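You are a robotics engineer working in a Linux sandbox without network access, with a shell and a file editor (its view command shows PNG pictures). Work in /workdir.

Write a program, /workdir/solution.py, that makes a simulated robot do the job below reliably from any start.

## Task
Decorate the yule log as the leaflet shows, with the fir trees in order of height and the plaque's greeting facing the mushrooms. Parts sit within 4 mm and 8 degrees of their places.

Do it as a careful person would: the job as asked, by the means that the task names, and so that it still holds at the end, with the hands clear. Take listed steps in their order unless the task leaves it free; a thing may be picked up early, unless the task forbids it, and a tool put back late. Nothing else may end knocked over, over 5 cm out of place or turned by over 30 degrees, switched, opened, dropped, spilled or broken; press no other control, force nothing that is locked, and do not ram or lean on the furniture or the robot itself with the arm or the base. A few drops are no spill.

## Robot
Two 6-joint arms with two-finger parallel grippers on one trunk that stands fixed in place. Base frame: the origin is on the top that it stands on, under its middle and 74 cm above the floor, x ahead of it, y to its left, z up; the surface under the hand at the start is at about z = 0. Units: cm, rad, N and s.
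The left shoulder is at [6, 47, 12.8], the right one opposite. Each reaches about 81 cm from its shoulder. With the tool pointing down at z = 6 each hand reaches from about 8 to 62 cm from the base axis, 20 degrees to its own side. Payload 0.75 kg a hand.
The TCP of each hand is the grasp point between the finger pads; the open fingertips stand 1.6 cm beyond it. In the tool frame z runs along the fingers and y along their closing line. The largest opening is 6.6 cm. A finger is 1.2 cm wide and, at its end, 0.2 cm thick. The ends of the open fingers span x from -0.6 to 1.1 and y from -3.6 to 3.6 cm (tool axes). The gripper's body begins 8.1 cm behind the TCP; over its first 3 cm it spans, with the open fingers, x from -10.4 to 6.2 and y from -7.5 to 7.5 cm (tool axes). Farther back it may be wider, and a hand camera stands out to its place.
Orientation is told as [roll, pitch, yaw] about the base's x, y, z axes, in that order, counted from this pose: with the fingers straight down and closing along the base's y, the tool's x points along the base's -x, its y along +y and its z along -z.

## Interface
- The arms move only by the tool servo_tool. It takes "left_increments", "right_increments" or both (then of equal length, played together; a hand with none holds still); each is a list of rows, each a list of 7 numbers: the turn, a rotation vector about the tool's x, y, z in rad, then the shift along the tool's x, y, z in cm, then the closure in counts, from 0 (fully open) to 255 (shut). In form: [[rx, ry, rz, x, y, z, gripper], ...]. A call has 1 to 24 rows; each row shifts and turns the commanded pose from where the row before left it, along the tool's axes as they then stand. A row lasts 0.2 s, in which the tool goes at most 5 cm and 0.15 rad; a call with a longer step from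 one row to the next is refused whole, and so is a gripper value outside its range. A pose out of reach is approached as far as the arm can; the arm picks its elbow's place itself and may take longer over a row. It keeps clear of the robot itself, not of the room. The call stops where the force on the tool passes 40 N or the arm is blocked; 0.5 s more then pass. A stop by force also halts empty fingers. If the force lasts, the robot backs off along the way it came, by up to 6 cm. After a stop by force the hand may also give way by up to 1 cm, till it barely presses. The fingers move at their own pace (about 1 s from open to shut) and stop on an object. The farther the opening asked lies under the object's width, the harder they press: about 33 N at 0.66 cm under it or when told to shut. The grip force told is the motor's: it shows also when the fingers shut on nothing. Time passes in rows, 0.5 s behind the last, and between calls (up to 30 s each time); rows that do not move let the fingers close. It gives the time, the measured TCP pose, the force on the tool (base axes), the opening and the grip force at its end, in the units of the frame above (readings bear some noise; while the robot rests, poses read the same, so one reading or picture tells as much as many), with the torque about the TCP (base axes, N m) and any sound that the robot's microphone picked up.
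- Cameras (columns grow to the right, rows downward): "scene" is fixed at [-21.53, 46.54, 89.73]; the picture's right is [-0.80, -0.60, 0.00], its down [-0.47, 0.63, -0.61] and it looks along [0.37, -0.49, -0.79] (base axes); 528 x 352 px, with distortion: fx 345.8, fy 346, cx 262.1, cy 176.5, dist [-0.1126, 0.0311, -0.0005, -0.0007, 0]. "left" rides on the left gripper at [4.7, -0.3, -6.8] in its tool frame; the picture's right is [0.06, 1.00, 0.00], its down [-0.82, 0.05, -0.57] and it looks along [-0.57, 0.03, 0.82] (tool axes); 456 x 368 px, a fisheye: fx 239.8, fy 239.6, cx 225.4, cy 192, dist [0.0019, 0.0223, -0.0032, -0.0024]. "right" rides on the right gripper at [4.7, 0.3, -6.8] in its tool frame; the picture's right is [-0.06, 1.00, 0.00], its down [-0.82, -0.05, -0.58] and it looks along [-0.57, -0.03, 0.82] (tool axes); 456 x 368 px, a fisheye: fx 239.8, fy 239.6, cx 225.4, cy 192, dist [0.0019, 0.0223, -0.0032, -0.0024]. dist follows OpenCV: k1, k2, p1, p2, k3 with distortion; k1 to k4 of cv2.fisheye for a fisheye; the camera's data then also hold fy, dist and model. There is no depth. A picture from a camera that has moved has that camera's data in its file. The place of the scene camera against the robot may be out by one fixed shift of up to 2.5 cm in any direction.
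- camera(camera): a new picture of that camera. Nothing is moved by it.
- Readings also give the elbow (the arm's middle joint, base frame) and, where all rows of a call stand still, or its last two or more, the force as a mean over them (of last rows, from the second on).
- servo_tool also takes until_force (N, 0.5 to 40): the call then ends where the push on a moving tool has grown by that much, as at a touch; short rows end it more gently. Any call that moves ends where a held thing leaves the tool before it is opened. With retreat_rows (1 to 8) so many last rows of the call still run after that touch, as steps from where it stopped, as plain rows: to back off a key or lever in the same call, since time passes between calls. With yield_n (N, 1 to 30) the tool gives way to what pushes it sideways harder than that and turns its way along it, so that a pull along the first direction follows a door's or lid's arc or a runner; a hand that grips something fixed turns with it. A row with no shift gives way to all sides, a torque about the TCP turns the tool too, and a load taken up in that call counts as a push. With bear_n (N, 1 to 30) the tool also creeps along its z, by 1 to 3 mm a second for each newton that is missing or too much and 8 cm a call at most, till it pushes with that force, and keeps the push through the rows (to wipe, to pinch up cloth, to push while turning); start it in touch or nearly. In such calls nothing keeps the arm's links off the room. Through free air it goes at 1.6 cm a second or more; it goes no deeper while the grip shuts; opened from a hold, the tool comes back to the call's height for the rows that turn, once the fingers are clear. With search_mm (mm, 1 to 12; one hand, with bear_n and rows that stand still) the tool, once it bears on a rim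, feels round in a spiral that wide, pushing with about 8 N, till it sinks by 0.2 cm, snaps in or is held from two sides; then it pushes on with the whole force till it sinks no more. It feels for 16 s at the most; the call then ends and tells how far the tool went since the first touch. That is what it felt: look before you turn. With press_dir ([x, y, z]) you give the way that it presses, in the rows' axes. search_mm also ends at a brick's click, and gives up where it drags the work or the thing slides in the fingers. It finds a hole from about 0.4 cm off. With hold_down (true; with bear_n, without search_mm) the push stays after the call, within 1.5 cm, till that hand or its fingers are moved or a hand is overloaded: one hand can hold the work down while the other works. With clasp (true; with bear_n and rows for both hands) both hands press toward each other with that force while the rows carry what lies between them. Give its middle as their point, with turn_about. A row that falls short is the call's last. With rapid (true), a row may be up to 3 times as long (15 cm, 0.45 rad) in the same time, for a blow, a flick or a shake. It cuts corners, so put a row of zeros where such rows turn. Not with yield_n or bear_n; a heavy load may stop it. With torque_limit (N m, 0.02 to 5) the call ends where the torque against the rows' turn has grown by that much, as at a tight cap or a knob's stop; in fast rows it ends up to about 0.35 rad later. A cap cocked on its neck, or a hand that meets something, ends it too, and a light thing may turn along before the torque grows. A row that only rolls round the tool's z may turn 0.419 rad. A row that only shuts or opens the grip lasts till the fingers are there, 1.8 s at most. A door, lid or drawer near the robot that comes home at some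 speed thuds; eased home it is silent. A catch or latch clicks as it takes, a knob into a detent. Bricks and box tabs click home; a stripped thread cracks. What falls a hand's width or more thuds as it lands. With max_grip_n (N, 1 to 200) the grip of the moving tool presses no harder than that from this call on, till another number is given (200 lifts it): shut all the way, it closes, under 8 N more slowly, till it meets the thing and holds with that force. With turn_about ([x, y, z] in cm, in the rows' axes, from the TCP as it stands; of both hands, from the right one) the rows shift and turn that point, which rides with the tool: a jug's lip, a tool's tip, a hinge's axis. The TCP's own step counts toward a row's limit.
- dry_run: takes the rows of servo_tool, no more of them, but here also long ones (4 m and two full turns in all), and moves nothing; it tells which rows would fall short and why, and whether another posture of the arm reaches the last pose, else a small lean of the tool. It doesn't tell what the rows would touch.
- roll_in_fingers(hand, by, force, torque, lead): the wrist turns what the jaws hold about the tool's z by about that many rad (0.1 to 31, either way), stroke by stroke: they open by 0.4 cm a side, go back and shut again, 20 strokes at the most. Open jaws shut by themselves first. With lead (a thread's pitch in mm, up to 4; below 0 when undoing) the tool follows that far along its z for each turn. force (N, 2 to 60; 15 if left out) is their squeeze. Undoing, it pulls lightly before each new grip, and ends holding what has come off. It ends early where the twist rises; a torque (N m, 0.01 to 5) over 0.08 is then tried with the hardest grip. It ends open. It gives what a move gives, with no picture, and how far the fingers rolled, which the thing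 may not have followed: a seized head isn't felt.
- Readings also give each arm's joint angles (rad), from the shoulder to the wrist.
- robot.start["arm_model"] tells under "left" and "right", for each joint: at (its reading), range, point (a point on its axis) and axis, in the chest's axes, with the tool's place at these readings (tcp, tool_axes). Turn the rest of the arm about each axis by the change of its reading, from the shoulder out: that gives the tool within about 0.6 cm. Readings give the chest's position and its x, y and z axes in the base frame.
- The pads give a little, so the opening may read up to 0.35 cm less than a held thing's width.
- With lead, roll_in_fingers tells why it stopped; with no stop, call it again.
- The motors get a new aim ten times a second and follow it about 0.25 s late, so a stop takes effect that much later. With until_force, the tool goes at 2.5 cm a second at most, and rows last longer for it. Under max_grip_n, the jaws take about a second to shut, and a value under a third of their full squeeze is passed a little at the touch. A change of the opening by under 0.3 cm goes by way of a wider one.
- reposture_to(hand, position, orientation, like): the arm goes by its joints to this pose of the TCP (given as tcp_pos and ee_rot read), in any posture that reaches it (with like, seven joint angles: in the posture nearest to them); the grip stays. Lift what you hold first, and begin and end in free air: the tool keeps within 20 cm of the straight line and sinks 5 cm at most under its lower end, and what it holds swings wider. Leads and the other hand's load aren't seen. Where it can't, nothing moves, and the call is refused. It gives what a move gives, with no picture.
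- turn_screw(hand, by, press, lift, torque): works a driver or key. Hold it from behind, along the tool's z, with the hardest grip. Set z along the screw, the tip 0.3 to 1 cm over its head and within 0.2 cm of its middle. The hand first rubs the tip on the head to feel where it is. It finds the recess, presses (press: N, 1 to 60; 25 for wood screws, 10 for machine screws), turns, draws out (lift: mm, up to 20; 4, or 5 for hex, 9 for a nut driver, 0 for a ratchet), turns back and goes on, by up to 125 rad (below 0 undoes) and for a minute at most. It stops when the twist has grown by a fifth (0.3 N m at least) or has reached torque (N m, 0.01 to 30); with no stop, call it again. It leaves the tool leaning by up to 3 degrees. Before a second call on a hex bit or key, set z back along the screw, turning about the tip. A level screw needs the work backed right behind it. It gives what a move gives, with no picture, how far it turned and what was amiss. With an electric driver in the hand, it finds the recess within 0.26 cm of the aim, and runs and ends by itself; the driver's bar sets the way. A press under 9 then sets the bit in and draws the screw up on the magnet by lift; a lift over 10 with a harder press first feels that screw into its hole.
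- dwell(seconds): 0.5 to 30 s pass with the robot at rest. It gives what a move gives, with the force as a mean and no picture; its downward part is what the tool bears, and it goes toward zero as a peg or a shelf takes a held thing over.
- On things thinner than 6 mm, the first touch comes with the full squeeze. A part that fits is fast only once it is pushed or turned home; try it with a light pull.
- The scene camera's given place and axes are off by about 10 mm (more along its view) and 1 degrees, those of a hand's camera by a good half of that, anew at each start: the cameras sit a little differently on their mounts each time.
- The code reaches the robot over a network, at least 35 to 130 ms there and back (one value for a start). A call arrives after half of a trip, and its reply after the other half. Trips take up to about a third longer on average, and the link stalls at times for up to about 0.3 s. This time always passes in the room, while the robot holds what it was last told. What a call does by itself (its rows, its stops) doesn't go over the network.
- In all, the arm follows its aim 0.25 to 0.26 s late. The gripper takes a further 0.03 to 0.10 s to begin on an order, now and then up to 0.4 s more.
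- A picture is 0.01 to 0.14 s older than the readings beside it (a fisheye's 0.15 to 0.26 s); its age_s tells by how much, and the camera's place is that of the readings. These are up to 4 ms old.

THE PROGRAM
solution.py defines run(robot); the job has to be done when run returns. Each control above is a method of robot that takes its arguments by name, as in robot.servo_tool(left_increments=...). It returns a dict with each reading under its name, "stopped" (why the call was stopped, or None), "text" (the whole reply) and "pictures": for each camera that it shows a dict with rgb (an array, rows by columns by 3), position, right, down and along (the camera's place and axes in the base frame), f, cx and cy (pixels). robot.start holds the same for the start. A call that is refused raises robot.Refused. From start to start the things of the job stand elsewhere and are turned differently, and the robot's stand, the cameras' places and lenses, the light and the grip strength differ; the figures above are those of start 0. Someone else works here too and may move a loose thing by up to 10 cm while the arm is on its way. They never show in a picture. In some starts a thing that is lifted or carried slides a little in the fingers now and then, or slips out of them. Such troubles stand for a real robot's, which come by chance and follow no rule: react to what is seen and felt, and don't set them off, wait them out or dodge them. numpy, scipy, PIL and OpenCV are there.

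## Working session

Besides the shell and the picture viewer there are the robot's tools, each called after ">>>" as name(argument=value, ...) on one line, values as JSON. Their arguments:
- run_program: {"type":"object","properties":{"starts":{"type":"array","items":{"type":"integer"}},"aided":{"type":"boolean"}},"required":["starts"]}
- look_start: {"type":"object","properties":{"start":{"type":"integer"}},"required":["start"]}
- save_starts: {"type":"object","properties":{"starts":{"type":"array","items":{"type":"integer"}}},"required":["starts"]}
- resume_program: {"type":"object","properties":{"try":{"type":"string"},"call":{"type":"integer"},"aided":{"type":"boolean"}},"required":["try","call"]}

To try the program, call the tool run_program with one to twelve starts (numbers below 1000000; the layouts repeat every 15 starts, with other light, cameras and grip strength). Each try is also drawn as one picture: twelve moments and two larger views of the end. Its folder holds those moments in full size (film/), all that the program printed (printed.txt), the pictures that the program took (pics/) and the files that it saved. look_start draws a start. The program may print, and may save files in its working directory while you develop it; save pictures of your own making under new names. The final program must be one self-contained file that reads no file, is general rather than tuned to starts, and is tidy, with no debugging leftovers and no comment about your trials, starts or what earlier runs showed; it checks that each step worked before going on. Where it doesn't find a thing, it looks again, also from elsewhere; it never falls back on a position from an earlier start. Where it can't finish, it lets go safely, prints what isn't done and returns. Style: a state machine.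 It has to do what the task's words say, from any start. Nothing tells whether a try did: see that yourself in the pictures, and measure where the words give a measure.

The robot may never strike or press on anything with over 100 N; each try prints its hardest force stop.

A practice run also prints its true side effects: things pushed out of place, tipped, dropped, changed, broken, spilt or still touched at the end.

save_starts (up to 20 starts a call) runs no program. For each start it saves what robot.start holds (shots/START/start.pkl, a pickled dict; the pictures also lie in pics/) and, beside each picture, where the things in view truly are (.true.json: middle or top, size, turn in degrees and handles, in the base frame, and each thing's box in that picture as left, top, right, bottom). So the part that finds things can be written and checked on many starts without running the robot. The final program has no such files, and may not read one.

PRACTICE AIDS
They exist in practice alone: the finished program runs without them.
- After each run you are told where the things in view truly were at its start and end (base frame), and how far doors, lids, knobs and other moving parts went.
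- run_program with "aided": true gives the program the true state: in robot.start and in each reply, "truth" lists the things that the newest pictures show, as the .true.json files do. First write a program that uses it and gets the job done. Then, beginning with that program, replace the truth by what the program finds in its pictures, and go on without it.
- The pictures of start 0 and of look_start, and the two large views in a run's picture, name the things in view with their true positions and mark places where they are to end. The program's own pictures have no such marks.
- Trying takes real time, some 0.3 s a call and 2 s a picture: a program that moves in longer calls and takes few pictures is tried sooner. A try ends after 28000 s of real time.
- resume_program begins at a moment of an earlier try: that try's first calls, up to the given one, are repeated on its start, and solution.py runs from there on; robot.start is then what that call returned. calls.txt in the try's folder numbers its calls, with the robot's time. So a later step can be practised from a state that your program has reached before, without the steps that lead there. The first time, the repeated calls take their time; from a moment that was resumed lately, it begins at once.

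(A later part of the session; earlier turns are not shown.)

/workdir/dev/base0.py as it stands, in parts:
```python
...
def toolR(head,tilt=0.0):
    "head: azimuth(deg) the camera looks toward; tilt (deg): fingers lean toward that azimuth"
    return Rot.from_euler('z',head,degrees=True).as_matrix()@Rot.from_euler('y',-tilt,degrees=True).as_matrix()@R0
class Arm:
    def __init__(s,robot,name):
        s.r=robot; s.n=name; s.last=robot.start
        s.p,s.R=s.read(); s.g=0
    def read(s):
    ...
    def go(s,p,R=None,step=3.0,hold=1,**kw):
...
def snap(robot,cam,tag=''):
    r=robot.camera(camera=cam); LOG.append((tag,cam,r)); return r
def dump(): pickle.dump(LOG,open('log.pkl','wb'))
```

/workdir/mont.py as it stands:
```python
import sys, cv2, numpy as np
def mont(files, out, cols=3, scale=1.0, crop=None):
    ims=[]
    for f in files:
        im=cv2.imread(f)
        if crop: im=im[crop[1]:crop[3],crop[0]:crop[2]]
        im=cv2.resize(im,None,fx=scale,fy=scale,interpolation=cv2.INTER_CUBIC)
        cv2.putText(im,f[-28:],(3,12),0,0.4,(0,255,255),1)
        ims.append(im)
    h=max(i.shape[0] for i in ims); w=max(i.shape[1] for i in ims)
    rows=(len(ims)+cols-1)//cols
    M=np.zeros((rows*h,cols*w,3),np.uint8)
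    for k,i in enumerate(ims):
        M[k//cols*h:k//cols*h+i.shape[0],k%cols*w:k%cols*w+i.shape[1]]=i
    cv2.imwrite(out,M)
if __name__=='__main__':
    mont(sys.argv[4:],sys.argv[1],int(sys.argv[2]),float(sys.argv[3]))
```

View /workdir/view/a.png

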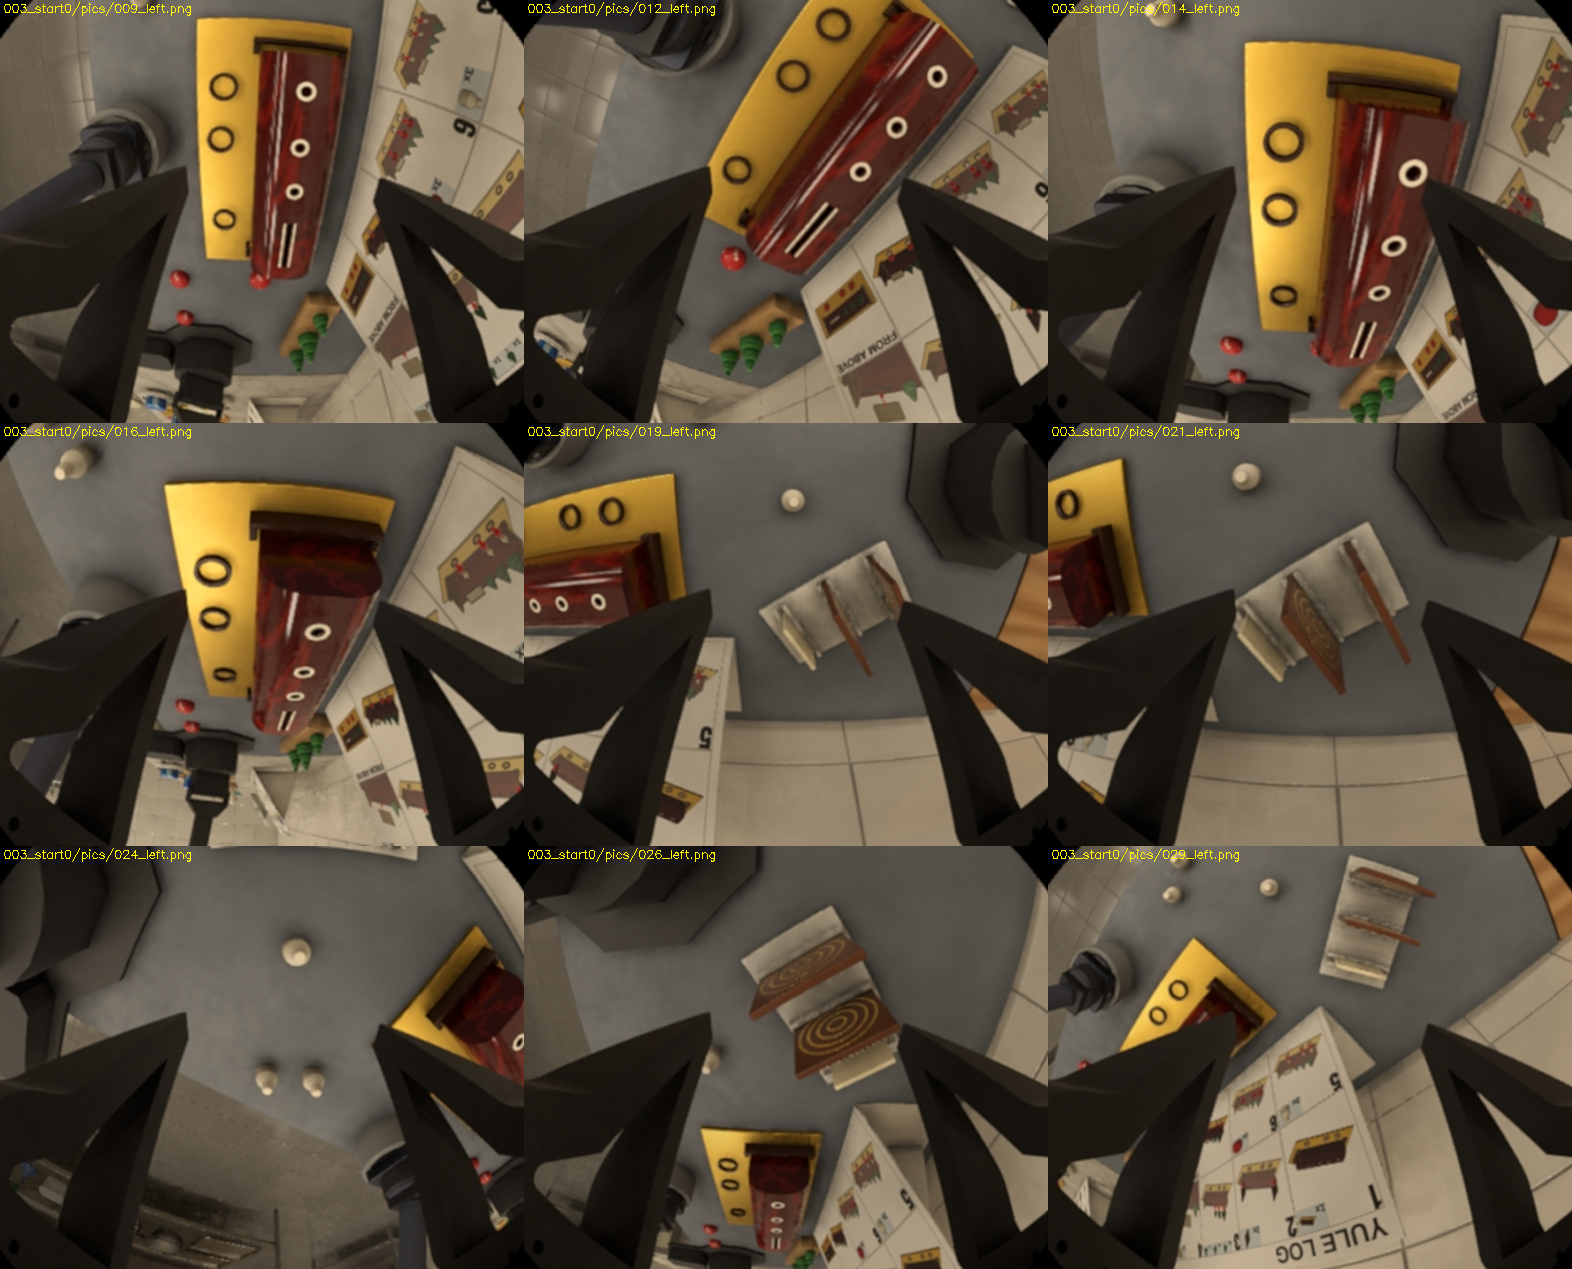

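View /workdir/view/b.png

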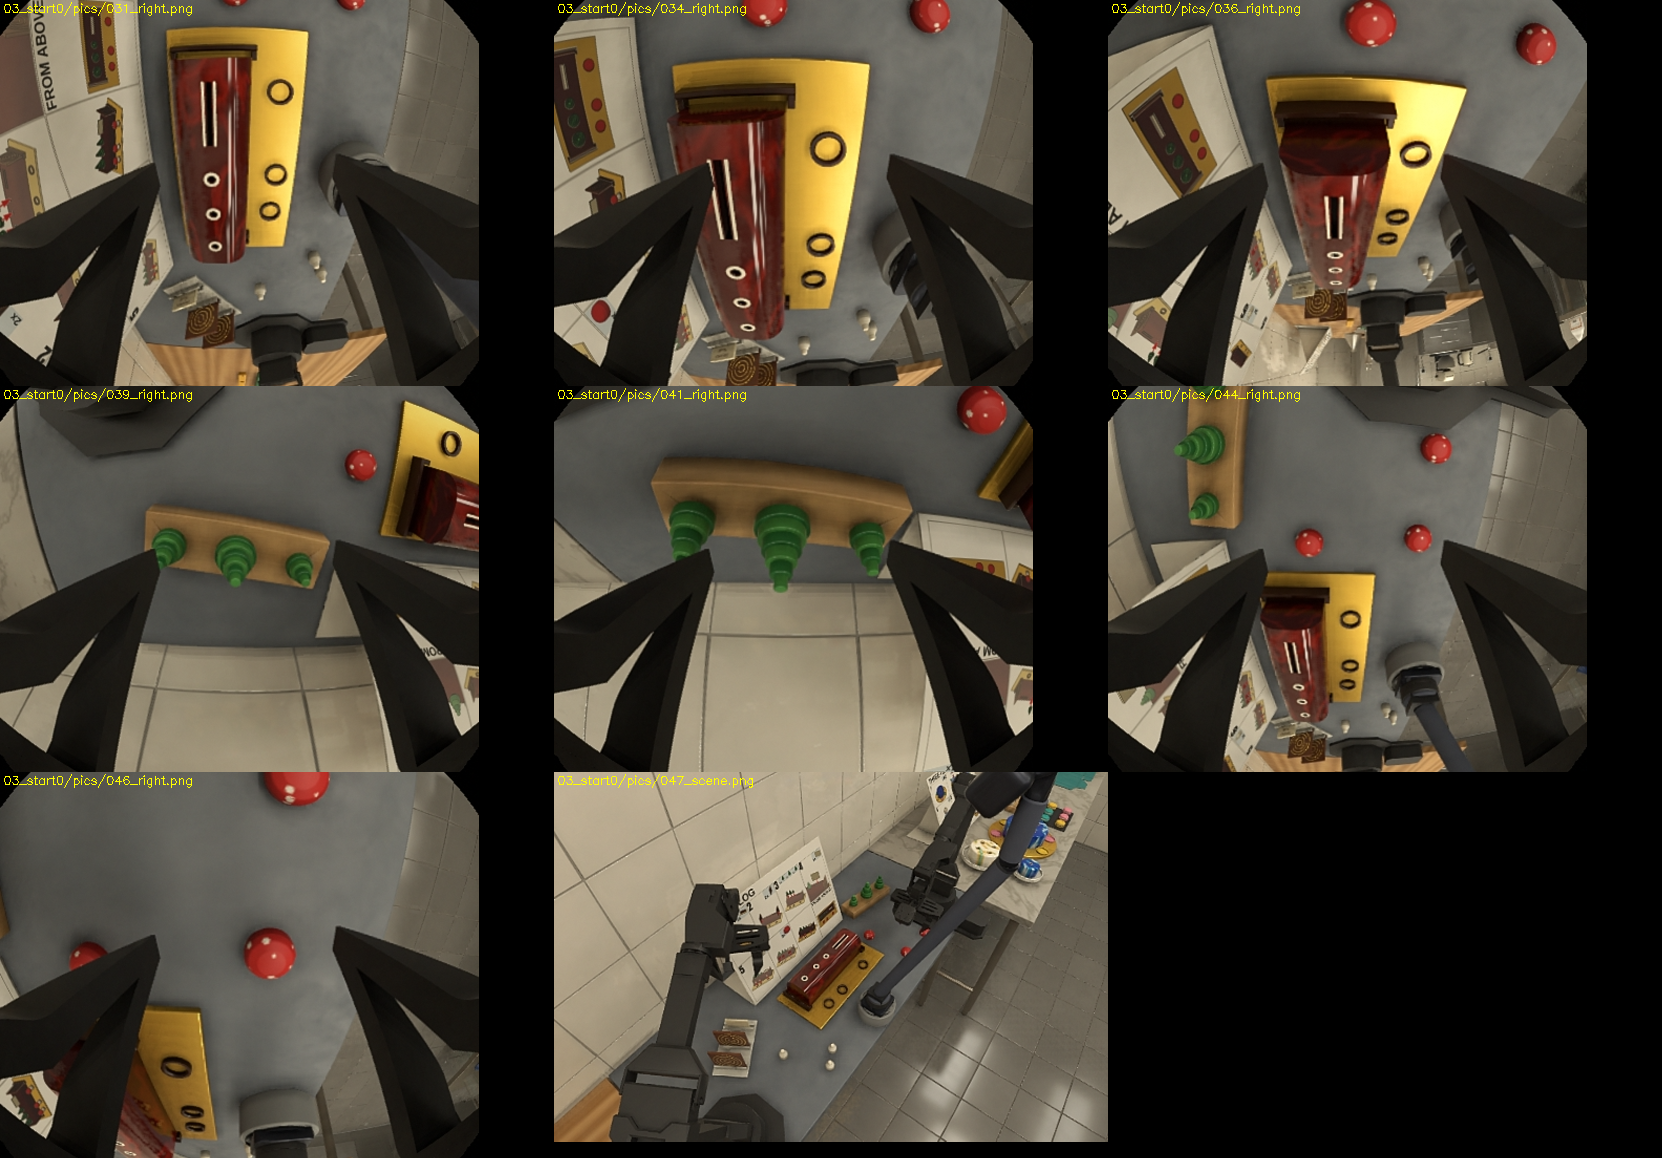

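```bash
cd /workdir; sed -i 's/,list(s.last.get(.pictures.,{})))/)/' dev/base0.py; sed -i "s/r=robot.camera(camera=cam); LOG.append((tag,cam,r)); return r/r=robot.camera(camera=cam); LOG.append((tag,cam,r,ARMS[cam].last if cam in ARMS else None)); return r/; s/^LOG=\[\]/LOG=[];ARMS={}/; s/s.p,s.R=s.read(); s.g=0/s.p,s.R=s.read(); s.g=0; ARMS[name]=s/" dev/base0.py
cat dev/base0.py - > solution.py <<'EOF'
def run(robot):
    L=Arm(robot,'left');R=Arm(robot,'right')
    L.go([18,25,28]);R.go([18,-25,28])
    def v(A,p,h,t,pic=True):
        A.go(p,toolR(h,t),hold=2)
        if pic: snap(robot,A.n)
    v(L,[16,10,24],-90,0)
    v(L,[19,8,14],-90,-10)
    v(L,[19,4,10.5],-90,0)
    v(L,[19,11,11],-90,-15)
    v(L,[19,13,11],0,0)
    v(L,[12,11,10],0,20)
    v(L,[11.5,5,6],-90,0)
    v(L,[11.5,5,16],-90,0,False)
    v(L,[17,15,16],-90,0,False)
    v(L,[17,14,7],-90,10)
    v(L,[17,17,20],-90,0,False)
    v(L,[17,29,17],0,0)
    v(L,[14,29,11],0,20)
    v(L,[15,19,17],0,0,False)
    v(L,[17,21,11],75,0)
    v(L,[9,24,16],0,0,False)
    v(L,[8,24.6,7],0,0)
    v(L,[7,24.6,5.5],0,35)
    v(L,[10,25,26],-60,0,False)
    v(R,[16,-10,24],90,0)
    v(R,[19,-8,14],90,-10)
    v(R,[19,-8,10.5],90,0)
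    v(R,[19,-15,11],90,-15)
    v(R,[19,-15,11],0,0)
    v(R,[12,-15,10],0,20)
    v(R,[11.5,-10,6],90,0)
    v(R,[12,-18,16],90,0,False)
    v(R,[18,-19,7],90,10)
    v(R,[17,-22,20],90,0,False)
    v(R,[20,-31,15],14,0)
    v(R,[16,-32,9],14,40)
    v(R,[11,-32,12],14,0,False)
    v(R,[10,-32.7,4],14,0)
    v(R,[8,-26,14],90,0,False)
    v(R,[4,-20,3.5],90,35)
    v(R,[14,-20,22],90,0,False)
    v(R,[16,-8,26],90,50,False)
    v(L,[16,6,22],-90,50)
    snap(robot,'right');snap(robot,'scene')
    dump()
EOF
```

```text
(no output)
```

>>> run_program(starts=[7], aided=true)

```text
start 7: the program ran to its end; ended at 100 s after 68 calls; force stops 0; side effects: none; picture: runs/004_start7/film.png
truly, at the start (base frame, cm): chocolate end plate middle [17.7, 37.2, 4.6], turned -93.0 degrees; chocolate end plate middle [17.4, 31.7, 4.6], turned -93.0 degrees; greeting plaque middle [17.1, 26.2, 2.7], turned -3.0 degrees; tall fir tree middle [20.2, -31.2, 4.8], turned 104.0 degrees; medium fir tree middle [21.8, -37.6, 4.3], turned 104.0 degrees; small fir tree middle [18.6, -24.8, 3.9], turned 104.0 degrees; mushroom stem middle [-0.5, 20.9, 1.7], turned 126.0 degrees; mushroom cap middle [4.1, -17.2, 0.9], turned 68.0 degrees; mushroom stem middle [9.0, 27.8, 1.7], turned 121.0 degrees; mushroom cap middle [10.9, -32.7, 0.9], turned 52.0 degrees; mushroom stem middle [9.1, 21.5, 1.7], turned 118.0 degrees; mushroom cap middle [2.4, -34.3, 0.9], turned 88.0 degrees; yule log leaflet middle [36.2, -8.0, 14.5], turned -88.0 degrees; yule log middle [16.5, -2.2, 3.8], turned -90.0 degrees; tree block middle [20.2, -31.2, 1.5], turned -76.0 degrees; chocolate rack middle [17.4, 31.7, 0.9], turned -93.0 degrees
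truly, at the end (base frame, cm): chocolate end plate middle [17.7, 37.2, 4.6], turned -93.0 degrees; chocolate end plate middle [17.4, 31.7, 4.6], turned -93.0 degrees; greeting plaque middle [17.1, 26.2, 2.7], turned -3.0 degrees; tall fir tree middle [20.2, -31.2, 4.8], turned 104.0 degrees; medium fir tree middle [21.8, -37.6, 4.3], turned 104.0 degrees; small fir tree middle [18.6, -24.8, 3.9], turned 104.0 degrees; mushroom stem middle [-0.5, 20.9, 1.7], turned 126.0 degrees; mushroom cap middle [4.1, -17.2, 0.9], turned 68.0 degrees; mushroom stem middle [9.0, 27.8, 1.7], turned 121.0 degrees; mushroom cap middle [10.9, -32.7, 0.9], turned 52.0 degrees; mushroom stem middle [9.1, 21.5, 1.7], turned 118.0 degrees; mushroom cap middle [2.4, -34.3, 0.9], turned 88.0 degrees; yule log middle [16.7, -2.4, 3.8], turned -90.0 degrees; yule log leaflet middle [36.2, -8.0, 14.5], turned -88.0 degrees; chocolate rack middle [17.4, 31.7, 0.9], turned -93.0 degrees; tree block middle [20.2, -31.2, 1.5], turned -76.0 degrees
6, 0.0, 1.67, -0.007, 1.234, -0.319] gap 6.6 t 59.1
right go [ 19 -15  11] err [-0.05  0.22 -0.56] [-0.3  -0.    0.07] F [4.1, 12.9, -1.8] q [1.239, 0.202, 0.0, 1.754, -0.089, 1.438, -0.311] gap 6.6 t 60.8
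right go [ 19 -15  11] err [ 0.   -0.06 -0.45] [-0.69  0.11  0.12] F [5.4, 10.4, 0.6] q [1.187, 0.044, 0.0, 1.939, -0.003, 1.171, 1.185] gap 6.6 t 64.7
right go [ 12 -15  10] err [ 0.07  0.21 -0.22] [-0.22 -0.51 -0.08] F [1.6, 9.6, -2.2] q [1.599, -0.002, 0.0, 2.07, -0.398, 1.119, 1.782] gap 6.6 t 66.4
right go [ 11.5 -10.    6. ] err [-0.22 -0.07  0.47] [ 0.4  -0.52 -0.22] F [-5.2, -14.0, 3.3] q [1.433, 0.176, 0.0, 1.913, -0.01, 1.045, -0.129] gap 6.57 t 70.4
right go [ 12 -18  16] err [-0.05  0.2  -0.33] [-0.4  -0.4   0.01] F [1.4, 11.9, 0.7] q [1.375, -0.166, 0.0, 1.997, -0.009, 1.316, -0.194] gap 6.6 t 72.5
right go [ 18 -19   7] err [-0.04  0.15  0.56] [ 0.49 -0.96  0.01] F [-1.0, 1.3, 5.6] q [1.127, -0.134, 0.0, 2.274, 0.084, 0.831, -0.497] gap 6.6 t 74.3
right go [ 17 -22  20] err [-0.07 -0.06 -0.55] [-0.57  0.23 -0.1 ] F [1.2, 1.0, -7.4] q [1.159, -0.271, 0.0, 1.972, -0.002, 1.454, -0.412] gap 6.6 t 76.4
right go [ 20 -31  15] err [-0.01  0.06 -0.05] [-0.08 -0.14  0.5 ] F [5.4, 7.6, 3.6] q [0.855, -0.452, 0.0, 2.274, -0.002, 1.319, 0.602] gap 6.6 t 79.9
right go [ 16 -32   9] err [0.   0.19 0.31] [ 1.49 -0.23 -0.04] F [3.9, 0.1, 4.5] q [1.782, -0.656, 0.0, 2.779, -0.803, 1.124, 1.948] gap 6.6 t 82.2
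right go [ 11 -32  12] err [ 0.02 -0.15 -0.04] [ 0.81 -0.86  0.1 ] F [-2.9, -5.7, -5.3] q [1.257, -0.654, 0.0, 2.506, -0.009, 1.272, 1.012] gap 6.6 t 84.5
right go [ 10.  -32.7   4. ] err [0.61 0.37 3.13] [ 1.15 -0.84 -0.13] F [1.8, -2.1, 6.2] q [1.276, -0.586, 0.0, 2.642, -0.009, 1.063, 1.037] gap 6.6 t 85.7
right go [  8 -26  14] err [0.26 0.01 2.75] [ 0.8  -0.63 -0.28] F [0.1, -6.8, -4.6] q [1.473, -0.483, 0.0, 2.236, -0.01, 1.375, -0.093] gap 6.6 t 89.2
right go [  4.  -20.    3.5] err [0.58 0.39 3.23] [ 0.75 -0.51 -0.18] F [-0.6, -0.2, 7.0] q [1.672, -0.422, 0.0, 2.709, -0.284, 0.244, 0.356] gap 6.6 t 91.5
right go [ 14 -20  22] err [ 0.1  -0.01  2.88] [ 0.4  -0.57 -0.1 ] F [-3.3, -7.5, -7.9] q [1.285, -0.26, 0.0, 1.78, -0.009, 1.613, -0.286] gap 6.6 t 94.2
right go [16 -8 26] err [0.17 0.27 2.49] [-0.78 -0.26  0.11] F [1.7, 6.3, 4.2] q [1.173, -0.319, 0.0, 1.943, 0.442, 0.75, -0.607] gap 6.6 t 96.8
left go [16  6 22] err [-0.29  0.26  0.65] [-0.6  -0.58 -0.45] F [-0.4, 1.0, 5.5] q [1.204, -0.255, 0.0, 2.094, 0.583, 0.529, -0.771] gap 6.6 t 99.6
```

```bash
cd /workdir; cut -c1-110 runs/004_start7/printed.txt | head -24; python3 - <<'EOF'
import cv2, numpy as np,glob,pickle
from mont import mont
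fs=sorted(glob.glob('/workdir/runs/004_start7/pics/*_left.png'))[1:]
mont(fs[:12],'/workdir/view/a.png',4,1.0)
fs=sorted(glob.glob('/workdir/runs/004_start7/pics/*_right.png'))[1:]
mont(fs[:13],'/workdir/view/b.png',4,1.0)
for t,c,r,l in pickle.load(open('/workdir/runs/004_start7/log.pkl','rb')):
    tr=r['truth']
    print(c,[x['centre'] for x in tr if x['name']=='yule log'],end='; ')
print(tr[0])
EOF
```

```text
left go [18 25 28] err [ 0.   -0.04 -0.22] [ 0.46  0.23 -0.  ] F [5.0, -9.2, 7.3] q [1.073, -0.332, 0.0, 1.747
right go [ 18 -25  28] err [ 0.08  0.   -0.16] [-0.29  0.23  0.  ] F [5.3, 8.7, 6.1] q [1.068, -0.335, 0.0, 1.
left go [16 10 24] err [-0.01  0.49  0.29] [-0.17 -0.4   0.22] F [-1.8, 12.1, -4.6] q [1.307, 0.065, 0.0, 1.44
left go [19  8 14] err [-0.22  0.22  0.51] [-0.43 -0.4   0.15] F [-2.7, 7.6, 1.2] q [1.279, 0.298, 0.0, 1.457,
left go [19.   4.  10.5] err [0.04 0.   0.74] [-0.4  -0.4   0.22] F [-1.2, 0.5, 5.4] q [1.278, 0.346, 0.0, 1.4
left go [19 11 11] err [-0.13 -0.16 -0.83] [ 0.58 -0.   -0.18] F [4.6, -14.1, -3.1] q [1.271, 0.323, 0.0, 1.58
left go [19 13 11] err [ 0.02  0.02 -0.56] [1.09 0.12 0.11] F [4.3, -13.0, -1.0] q [1.208, 0.106, 0.0, 1.862, 
left go [12 11 10] err [ 0.03 -0.21  0.35] [-0.75 -0.4   0.24] F [1.8, -2.7, 2.0] q [1.597, 0.101, 0.0, 1.916,
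left go [11.5  5.   6. ] err [-0.46  0.17  0.71] [-0.46 -0.4   0.28] F [-5.6, 16.9, 5.9] q [1.454, 0.311, 0.0,
left go [11.5  5.  16. ] err [-0.11  0.15 -1.4 ] [ 1.83 -0.4  -0.02] F [-0.6, -2.1, -7.8] q [1.449, 0.258, 0.0
left go [17 15 16] err [-0.13 -0.07 -0.53] [ 1.09 -0.   -0.01] F [3.2, -13.6, 1.6] q [1.248, -0.026, 0.0, 1.84
left go [17 14  7] err [ 0.1  -0.09  0.67] [-0.49 -0.79 -0.27] F [-0.7, -0.4, 6.4] q [1.218, -0.009, 0.0, 2.12
left go [17 17 20] err [-0.05  0.1  -0.7 ] [1.09 0.4  0.11] F [1.5, -1.9, -7.7] q [1.22, -0.113, 0.0, 1.819, 0
left go [17 29 17] err [-0.08 -0.08  0.03] [-0.   -0.11 -0.11] F [2.7, -7.5, 0.8] q [1.028, -0.475, 0.0, 2.22,
left go [14 29 11] err [ 0.03 -0.05  0.27] [-0.38 -0.17  0.38] F [1.7, -5.3, 4.6] q [1.51, -0.515, 0.0, 2.491,
left go [15 19 17] err [-0.17  0.27  0.34] [-0.63 -0.69 -0.06] F [-4.5, 8.6, -4.8] q [1.267, -0.215, 0.0, 1.99
left go [17 21 11] err [-0.08 -0.03  0.57] [-0.79 -0.5  -0.17] F [-1.0, 0.4, 6.0] q [1.176, -0.183, 0.0, 2.161
left go [ 9 24 16] err [ 0.03  0.03 -0.4 ] [ 0.52 -0.4   0.29] F [1.6, -7.5, -3.4] q [1.447, -0.386, 0.0, 2.20
left go [ 8.  24.6  7. ] err [ 0.17 -0.14  0.46] [-0.92 -0.63 -0.01] F [1.0, 0.2, 6.3] q [1.484, -0.302, 0.0, 
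left go [ 7.  24.6  5.5] err [ 0.11 -0.09  0.22] [-1.07 -0.41 -0.13] F [2.9, 2.7, 2.5] q [2.011, -0.089, 0.0, 
left go [10 25 26] err [-0.16  0.37 -0.01] [-0.8  -0.79  0.13] F [-2.4, 7.7, -7.7] q [1.405, -0.464, 0.0, 1.91
right go [ 16 -10  24] err [-0.13 -0.37  0.21] [-0.12 -0.52 -0.5 ] F [-3.0, -11.2, -4.6] q [1.312, 0.068, 0.0,
right go [19 -8 14] err [-0.2  -0.27  0.34] [-0.03 -0.17  0.04] F [-5.1, -11.3, -1.8] q [1.278, 0.304, 0.0, 1.
right go [19.  -8.  10.5] err [-0.02 -0.02 -0.77] [-1.32 -0.    0.18] F [3.6, 14.2, -0.5] q [1.253, 0.26, 0.0,
left [[16.5, -2.2, 3.8]]; left [[16.5, -2.2, 3.8]]; left [[16.5, -2.2, 3.8]]; left [[16.5, -2.2, 3.8]]; left [[16.5, -2.2, 3.8]]; left [[16.5, -2.2, 3.8]]; left [[16.6, -2.4, 3.8]]; left [[16.6, -2.4, 3.8]]; left [[16.6, -2.4, 3.8]]; left [[16.6, -2.4, 3.8]]; left [[16.6, -2.4, 3.8]]; left [[16.6, -2.4, 3.8]]; left [[16.6, -2.4, 3.8]]; right [[16.6, -2.4, 3.8]]; right [[16.6, -2.4, 3.8]]; right [[16.6, -2.4, 3.8]]; right [[16.6, -2.4, 3.8]]; right [[16.6, -2.4, 3.8]]; right [[16.6, -2.4, 3.8]]; right [[16.6, -2.4, 3.8]]; right [[16.7, -2.4, 3.8]]; right [[16.7, -2.4, 3.8]]; right [[16.7, -2.4, 3.8]]; right [[16.7, -2.4, 3.8]]; right [[16.7, -2.4, 3.8]]; left [[16.7, -2.4, 3.8]]; right [[16.7, -2.4, 3.8]]; scene [[16.7, -2.4, 3.8]]; {'name': 'chocolate end plate', 'centre': [17.7, 37.2, 4.6], 'size': [0.6, 8.0, 8.0], 'yaw': -93.0, 'tilt': 0, 'foot_top_z': [0.6, 8.6]}
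```

View /workdir/view/a.png

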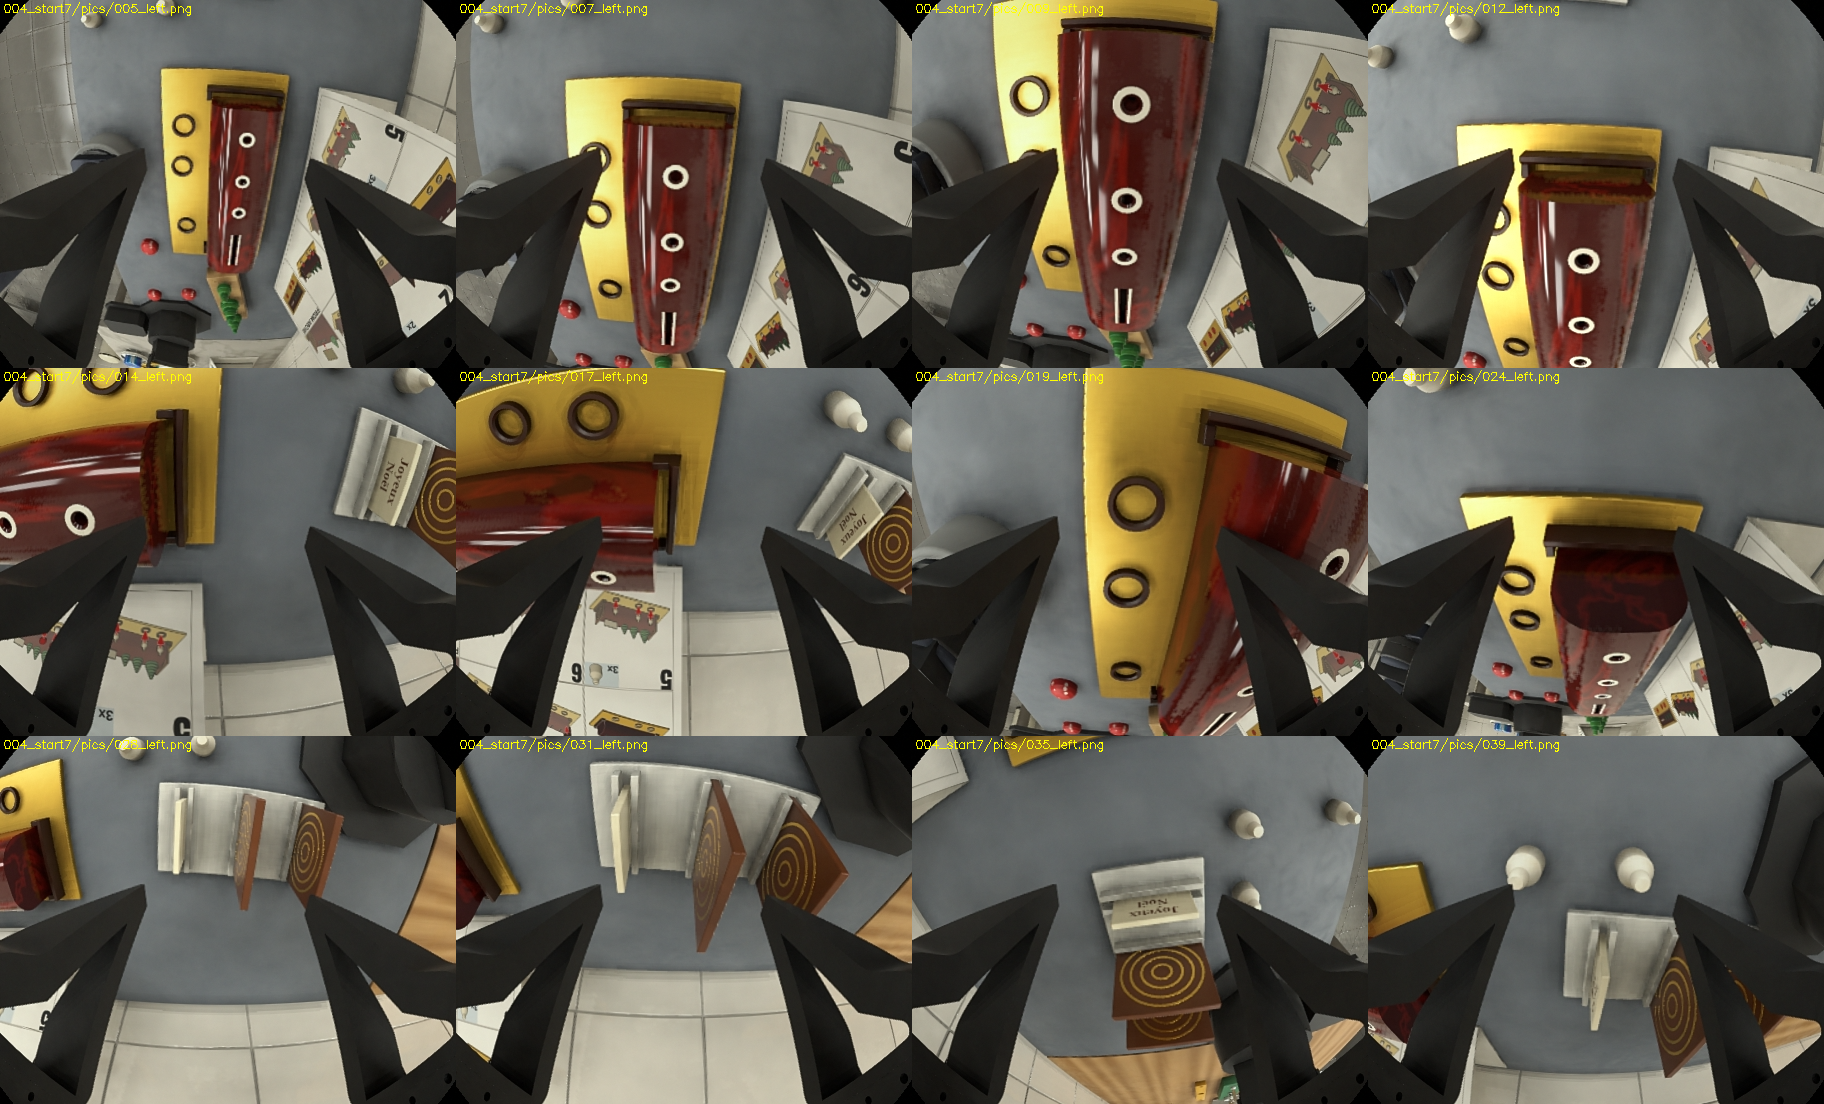

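View /workdir/view/b.png

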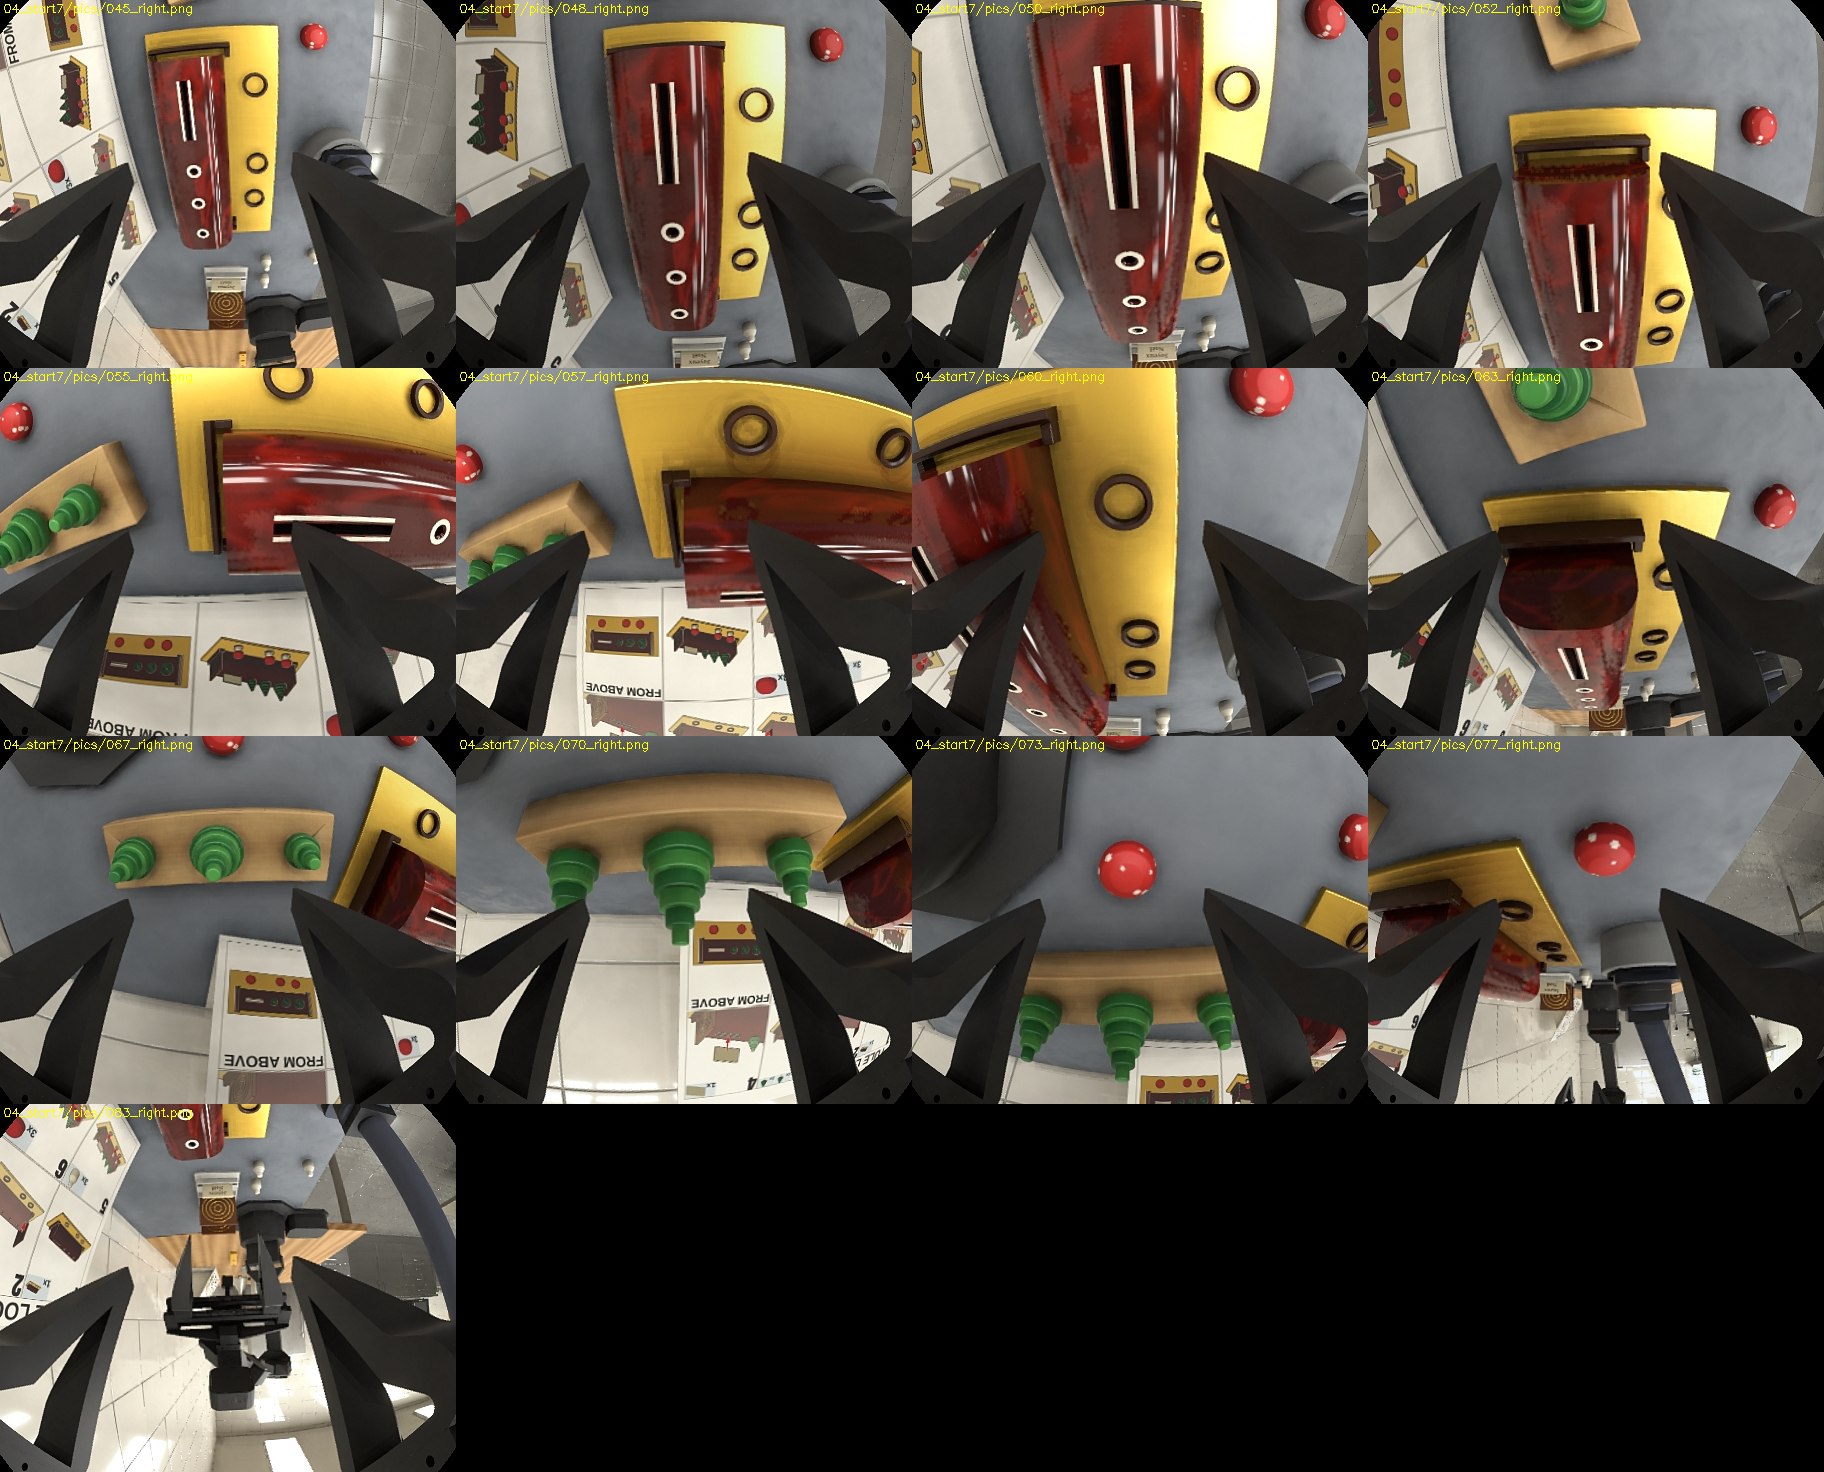

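```bash
cd /workdir
cat > dev/geo.py <<'EOF'
import numpy as np, cv2, pickle
from scipy.spatial.transform import Rotation as Rot
def load(run): return pickle.load(open(f'/workdir/runs/{run}/log.pkl','rb'))
def camT(p):
    T=np.eye(4);T[:3,:3]=np.array([p['right'],p['down'],p['along']]).T
    u,_,v=np.linalg.svd(T[:3,:3]);T[:3,:3]=u@v;T[:3,3]=p['position'];return T
def proj(p,X):
    r=np.hypot(X[...,0],X[...,1])+1e-9;th=np.arctan2(r,X[...,2]);k=p['dist'];t2=th*th
    s=th*(1+t2*(k[0]+t2*(k[1]+t2*(k[2]+t2*k[3]))))/r
    return np.stack([p['cx']+p['f']*s*X[...,0],p['cy']+p['fy']*s*X[...,1]],-1)
def ray(p,uv):
    uv=np.array(uv,float);x=(uv[...,0]-p['cx'])/p['f'];y=(uv[...,1]-p['cy'])/p['fy'];d=np.hypot(x,y)+1e-9;th=d.copy();k=p['dist']
    for _ in range(12):
        t2=th*th;th=d/(1+t2*(k[0]+t2*(k[1]+t2*(k[2]+t2*k[3]))))
    return np.stack([x/d*np.sin(th),y/d*np.sin(th),np.cos(th)],-1)
def ap(T,X): return np.asarray(X)@T[:3,:3].T+T[:3,3]
def inv(T): return np.linalg.inv(T)
def se3(v):
    T=np.eye(4);T[:3,:3]=Rot.from_rotvec(v[3:]).as_matrix();T[:3,3]=v[:3];return T
def unse3(T): return np.r_[T[:3,3],Rot.from_matrix(T[:3,:3]).as_rotvec()]
def onplane(p,T,uv,z):
    d=ray(p,uv)@T[:3,:3].T;return T[:3,3]+d*((z-T[2,3])/d[...,2])[...,None]
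def zoom(rgb,box,s):
    im=cv2.resize(np.ascontiguousarray(rgb[box[1]:box[3],box[0]:box[2],::-1]),None,fx=s,fy=s,interpolation=cv2.INTER_CUBIC)
    return im
def grid(ims,cols,out):
    h=max(i.shape[0] for i in ims); w=max(i.shape[1] for i in ims);rows=(len(ims)+cols-1)//cols
    M=np.zeros((rows*h,cols*w,3),np.uint8)
    for k,i in enumerate(ims): M[k//cols*h:k//cols*h+i.shape[0],k%cols*w:k%cols*w+i.shape[1]]=i
    cv2.imwrite(out,M)
EOF
cd dev; python3 - <<'EOF'
from geo import *
D=load('004_start7')
P=[r['pictures'][c] for t,c,r,l in D]
np.set_printoptions(precision=2,suppress=True)
p=P[0];T=camT(p)
print(onplane(p,T,[[247,140],[243,182],[239,213],[236,236],[234,264]],7.6)-[16.5,-2.2,0])
print(onplane(p,T,[[184,125],[182,166],[186,225],[161,68],[289,75],[172,253]],0.8)-[16.5,-2.2,0])
p=P[13];T=camT(p)
print(onplane(p,T,[[203,233],[198,204],[194,171],[190,140],[183,81]],7.6)-[16.5,-2.2,0])
print(onplane(p,T,[[254,197],[257,163],[254,85],[146,33],[278,26],[272,230]],0.8)-[16.5,-2.2,0])
def g(im): return np.clip(255*(im/255.)**0.6,0,255).astype(np.uint8)
ims=[g(zoom(P[6]['rgb'],(270,25,450,115),5)),g(zoom(P[19]['rgb'],(0,25,180,115),5)),g(zoom(P[4]['rgb'],(110,25,290,195),3)),g(zoom(P[17]['rgb'],(170,40,350,210),3))]
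ims+=[zoom(P[2]['rgb'],(180,75,260,135),7),zoom(P[15]['rgb'],(170,55,250,115),7)]
grid(ims,2,'../view/a.png')
ims=[zoom(P[12]['rgb'],(120,60,400,260),3),zoom(P[22]['rgb'],(80,80,380,220),3),zoom(P[24]['rgb'],(190,70,290,160),5),zoom(P[5]['rgb'],(340,10,456,110),5)]
grid(ims,2,'../view/b.png')
EOF
```

```text
[[  2.17   7.69   7.6 ]
 [  2.28   2.37   7.6 ]
 [  2.26  -2.39   7.6 ]
 [  2.27  -6.63   7.6 ]
 [  2.55 -13.08   7.6 ]]
[[ -5.55   6.61   0.8 ]
 [ -5.96   0.28   0.8 ]
 [ -5.76 -11.42   0.8 ]
 [ -8.47  14.28   0.8 ]
 [  7.45  14.36   0.8 ]
 [ -8.96 -19.34   0.8 ]]
[[ 3.83 10.3   7.6 ]
 [ 3.81  5.19  7.6 ]
 [ 3.64  0.44  7.6 ]
 [ 3.57 -3.39  7.6 ]
 [ 3.46 -9.73  7.6 ]]
[[ -3.76   9.58   0.8 ]
 [ -4.21   3.54   0.8 ]
 [ -3.98  -7.64   0.8 ]
 [  8.62 -15.64   0.8 ]
 [ -7.13 -15.07   0.8 ]
 [ -7.03  17.08   0.8 ]]
```

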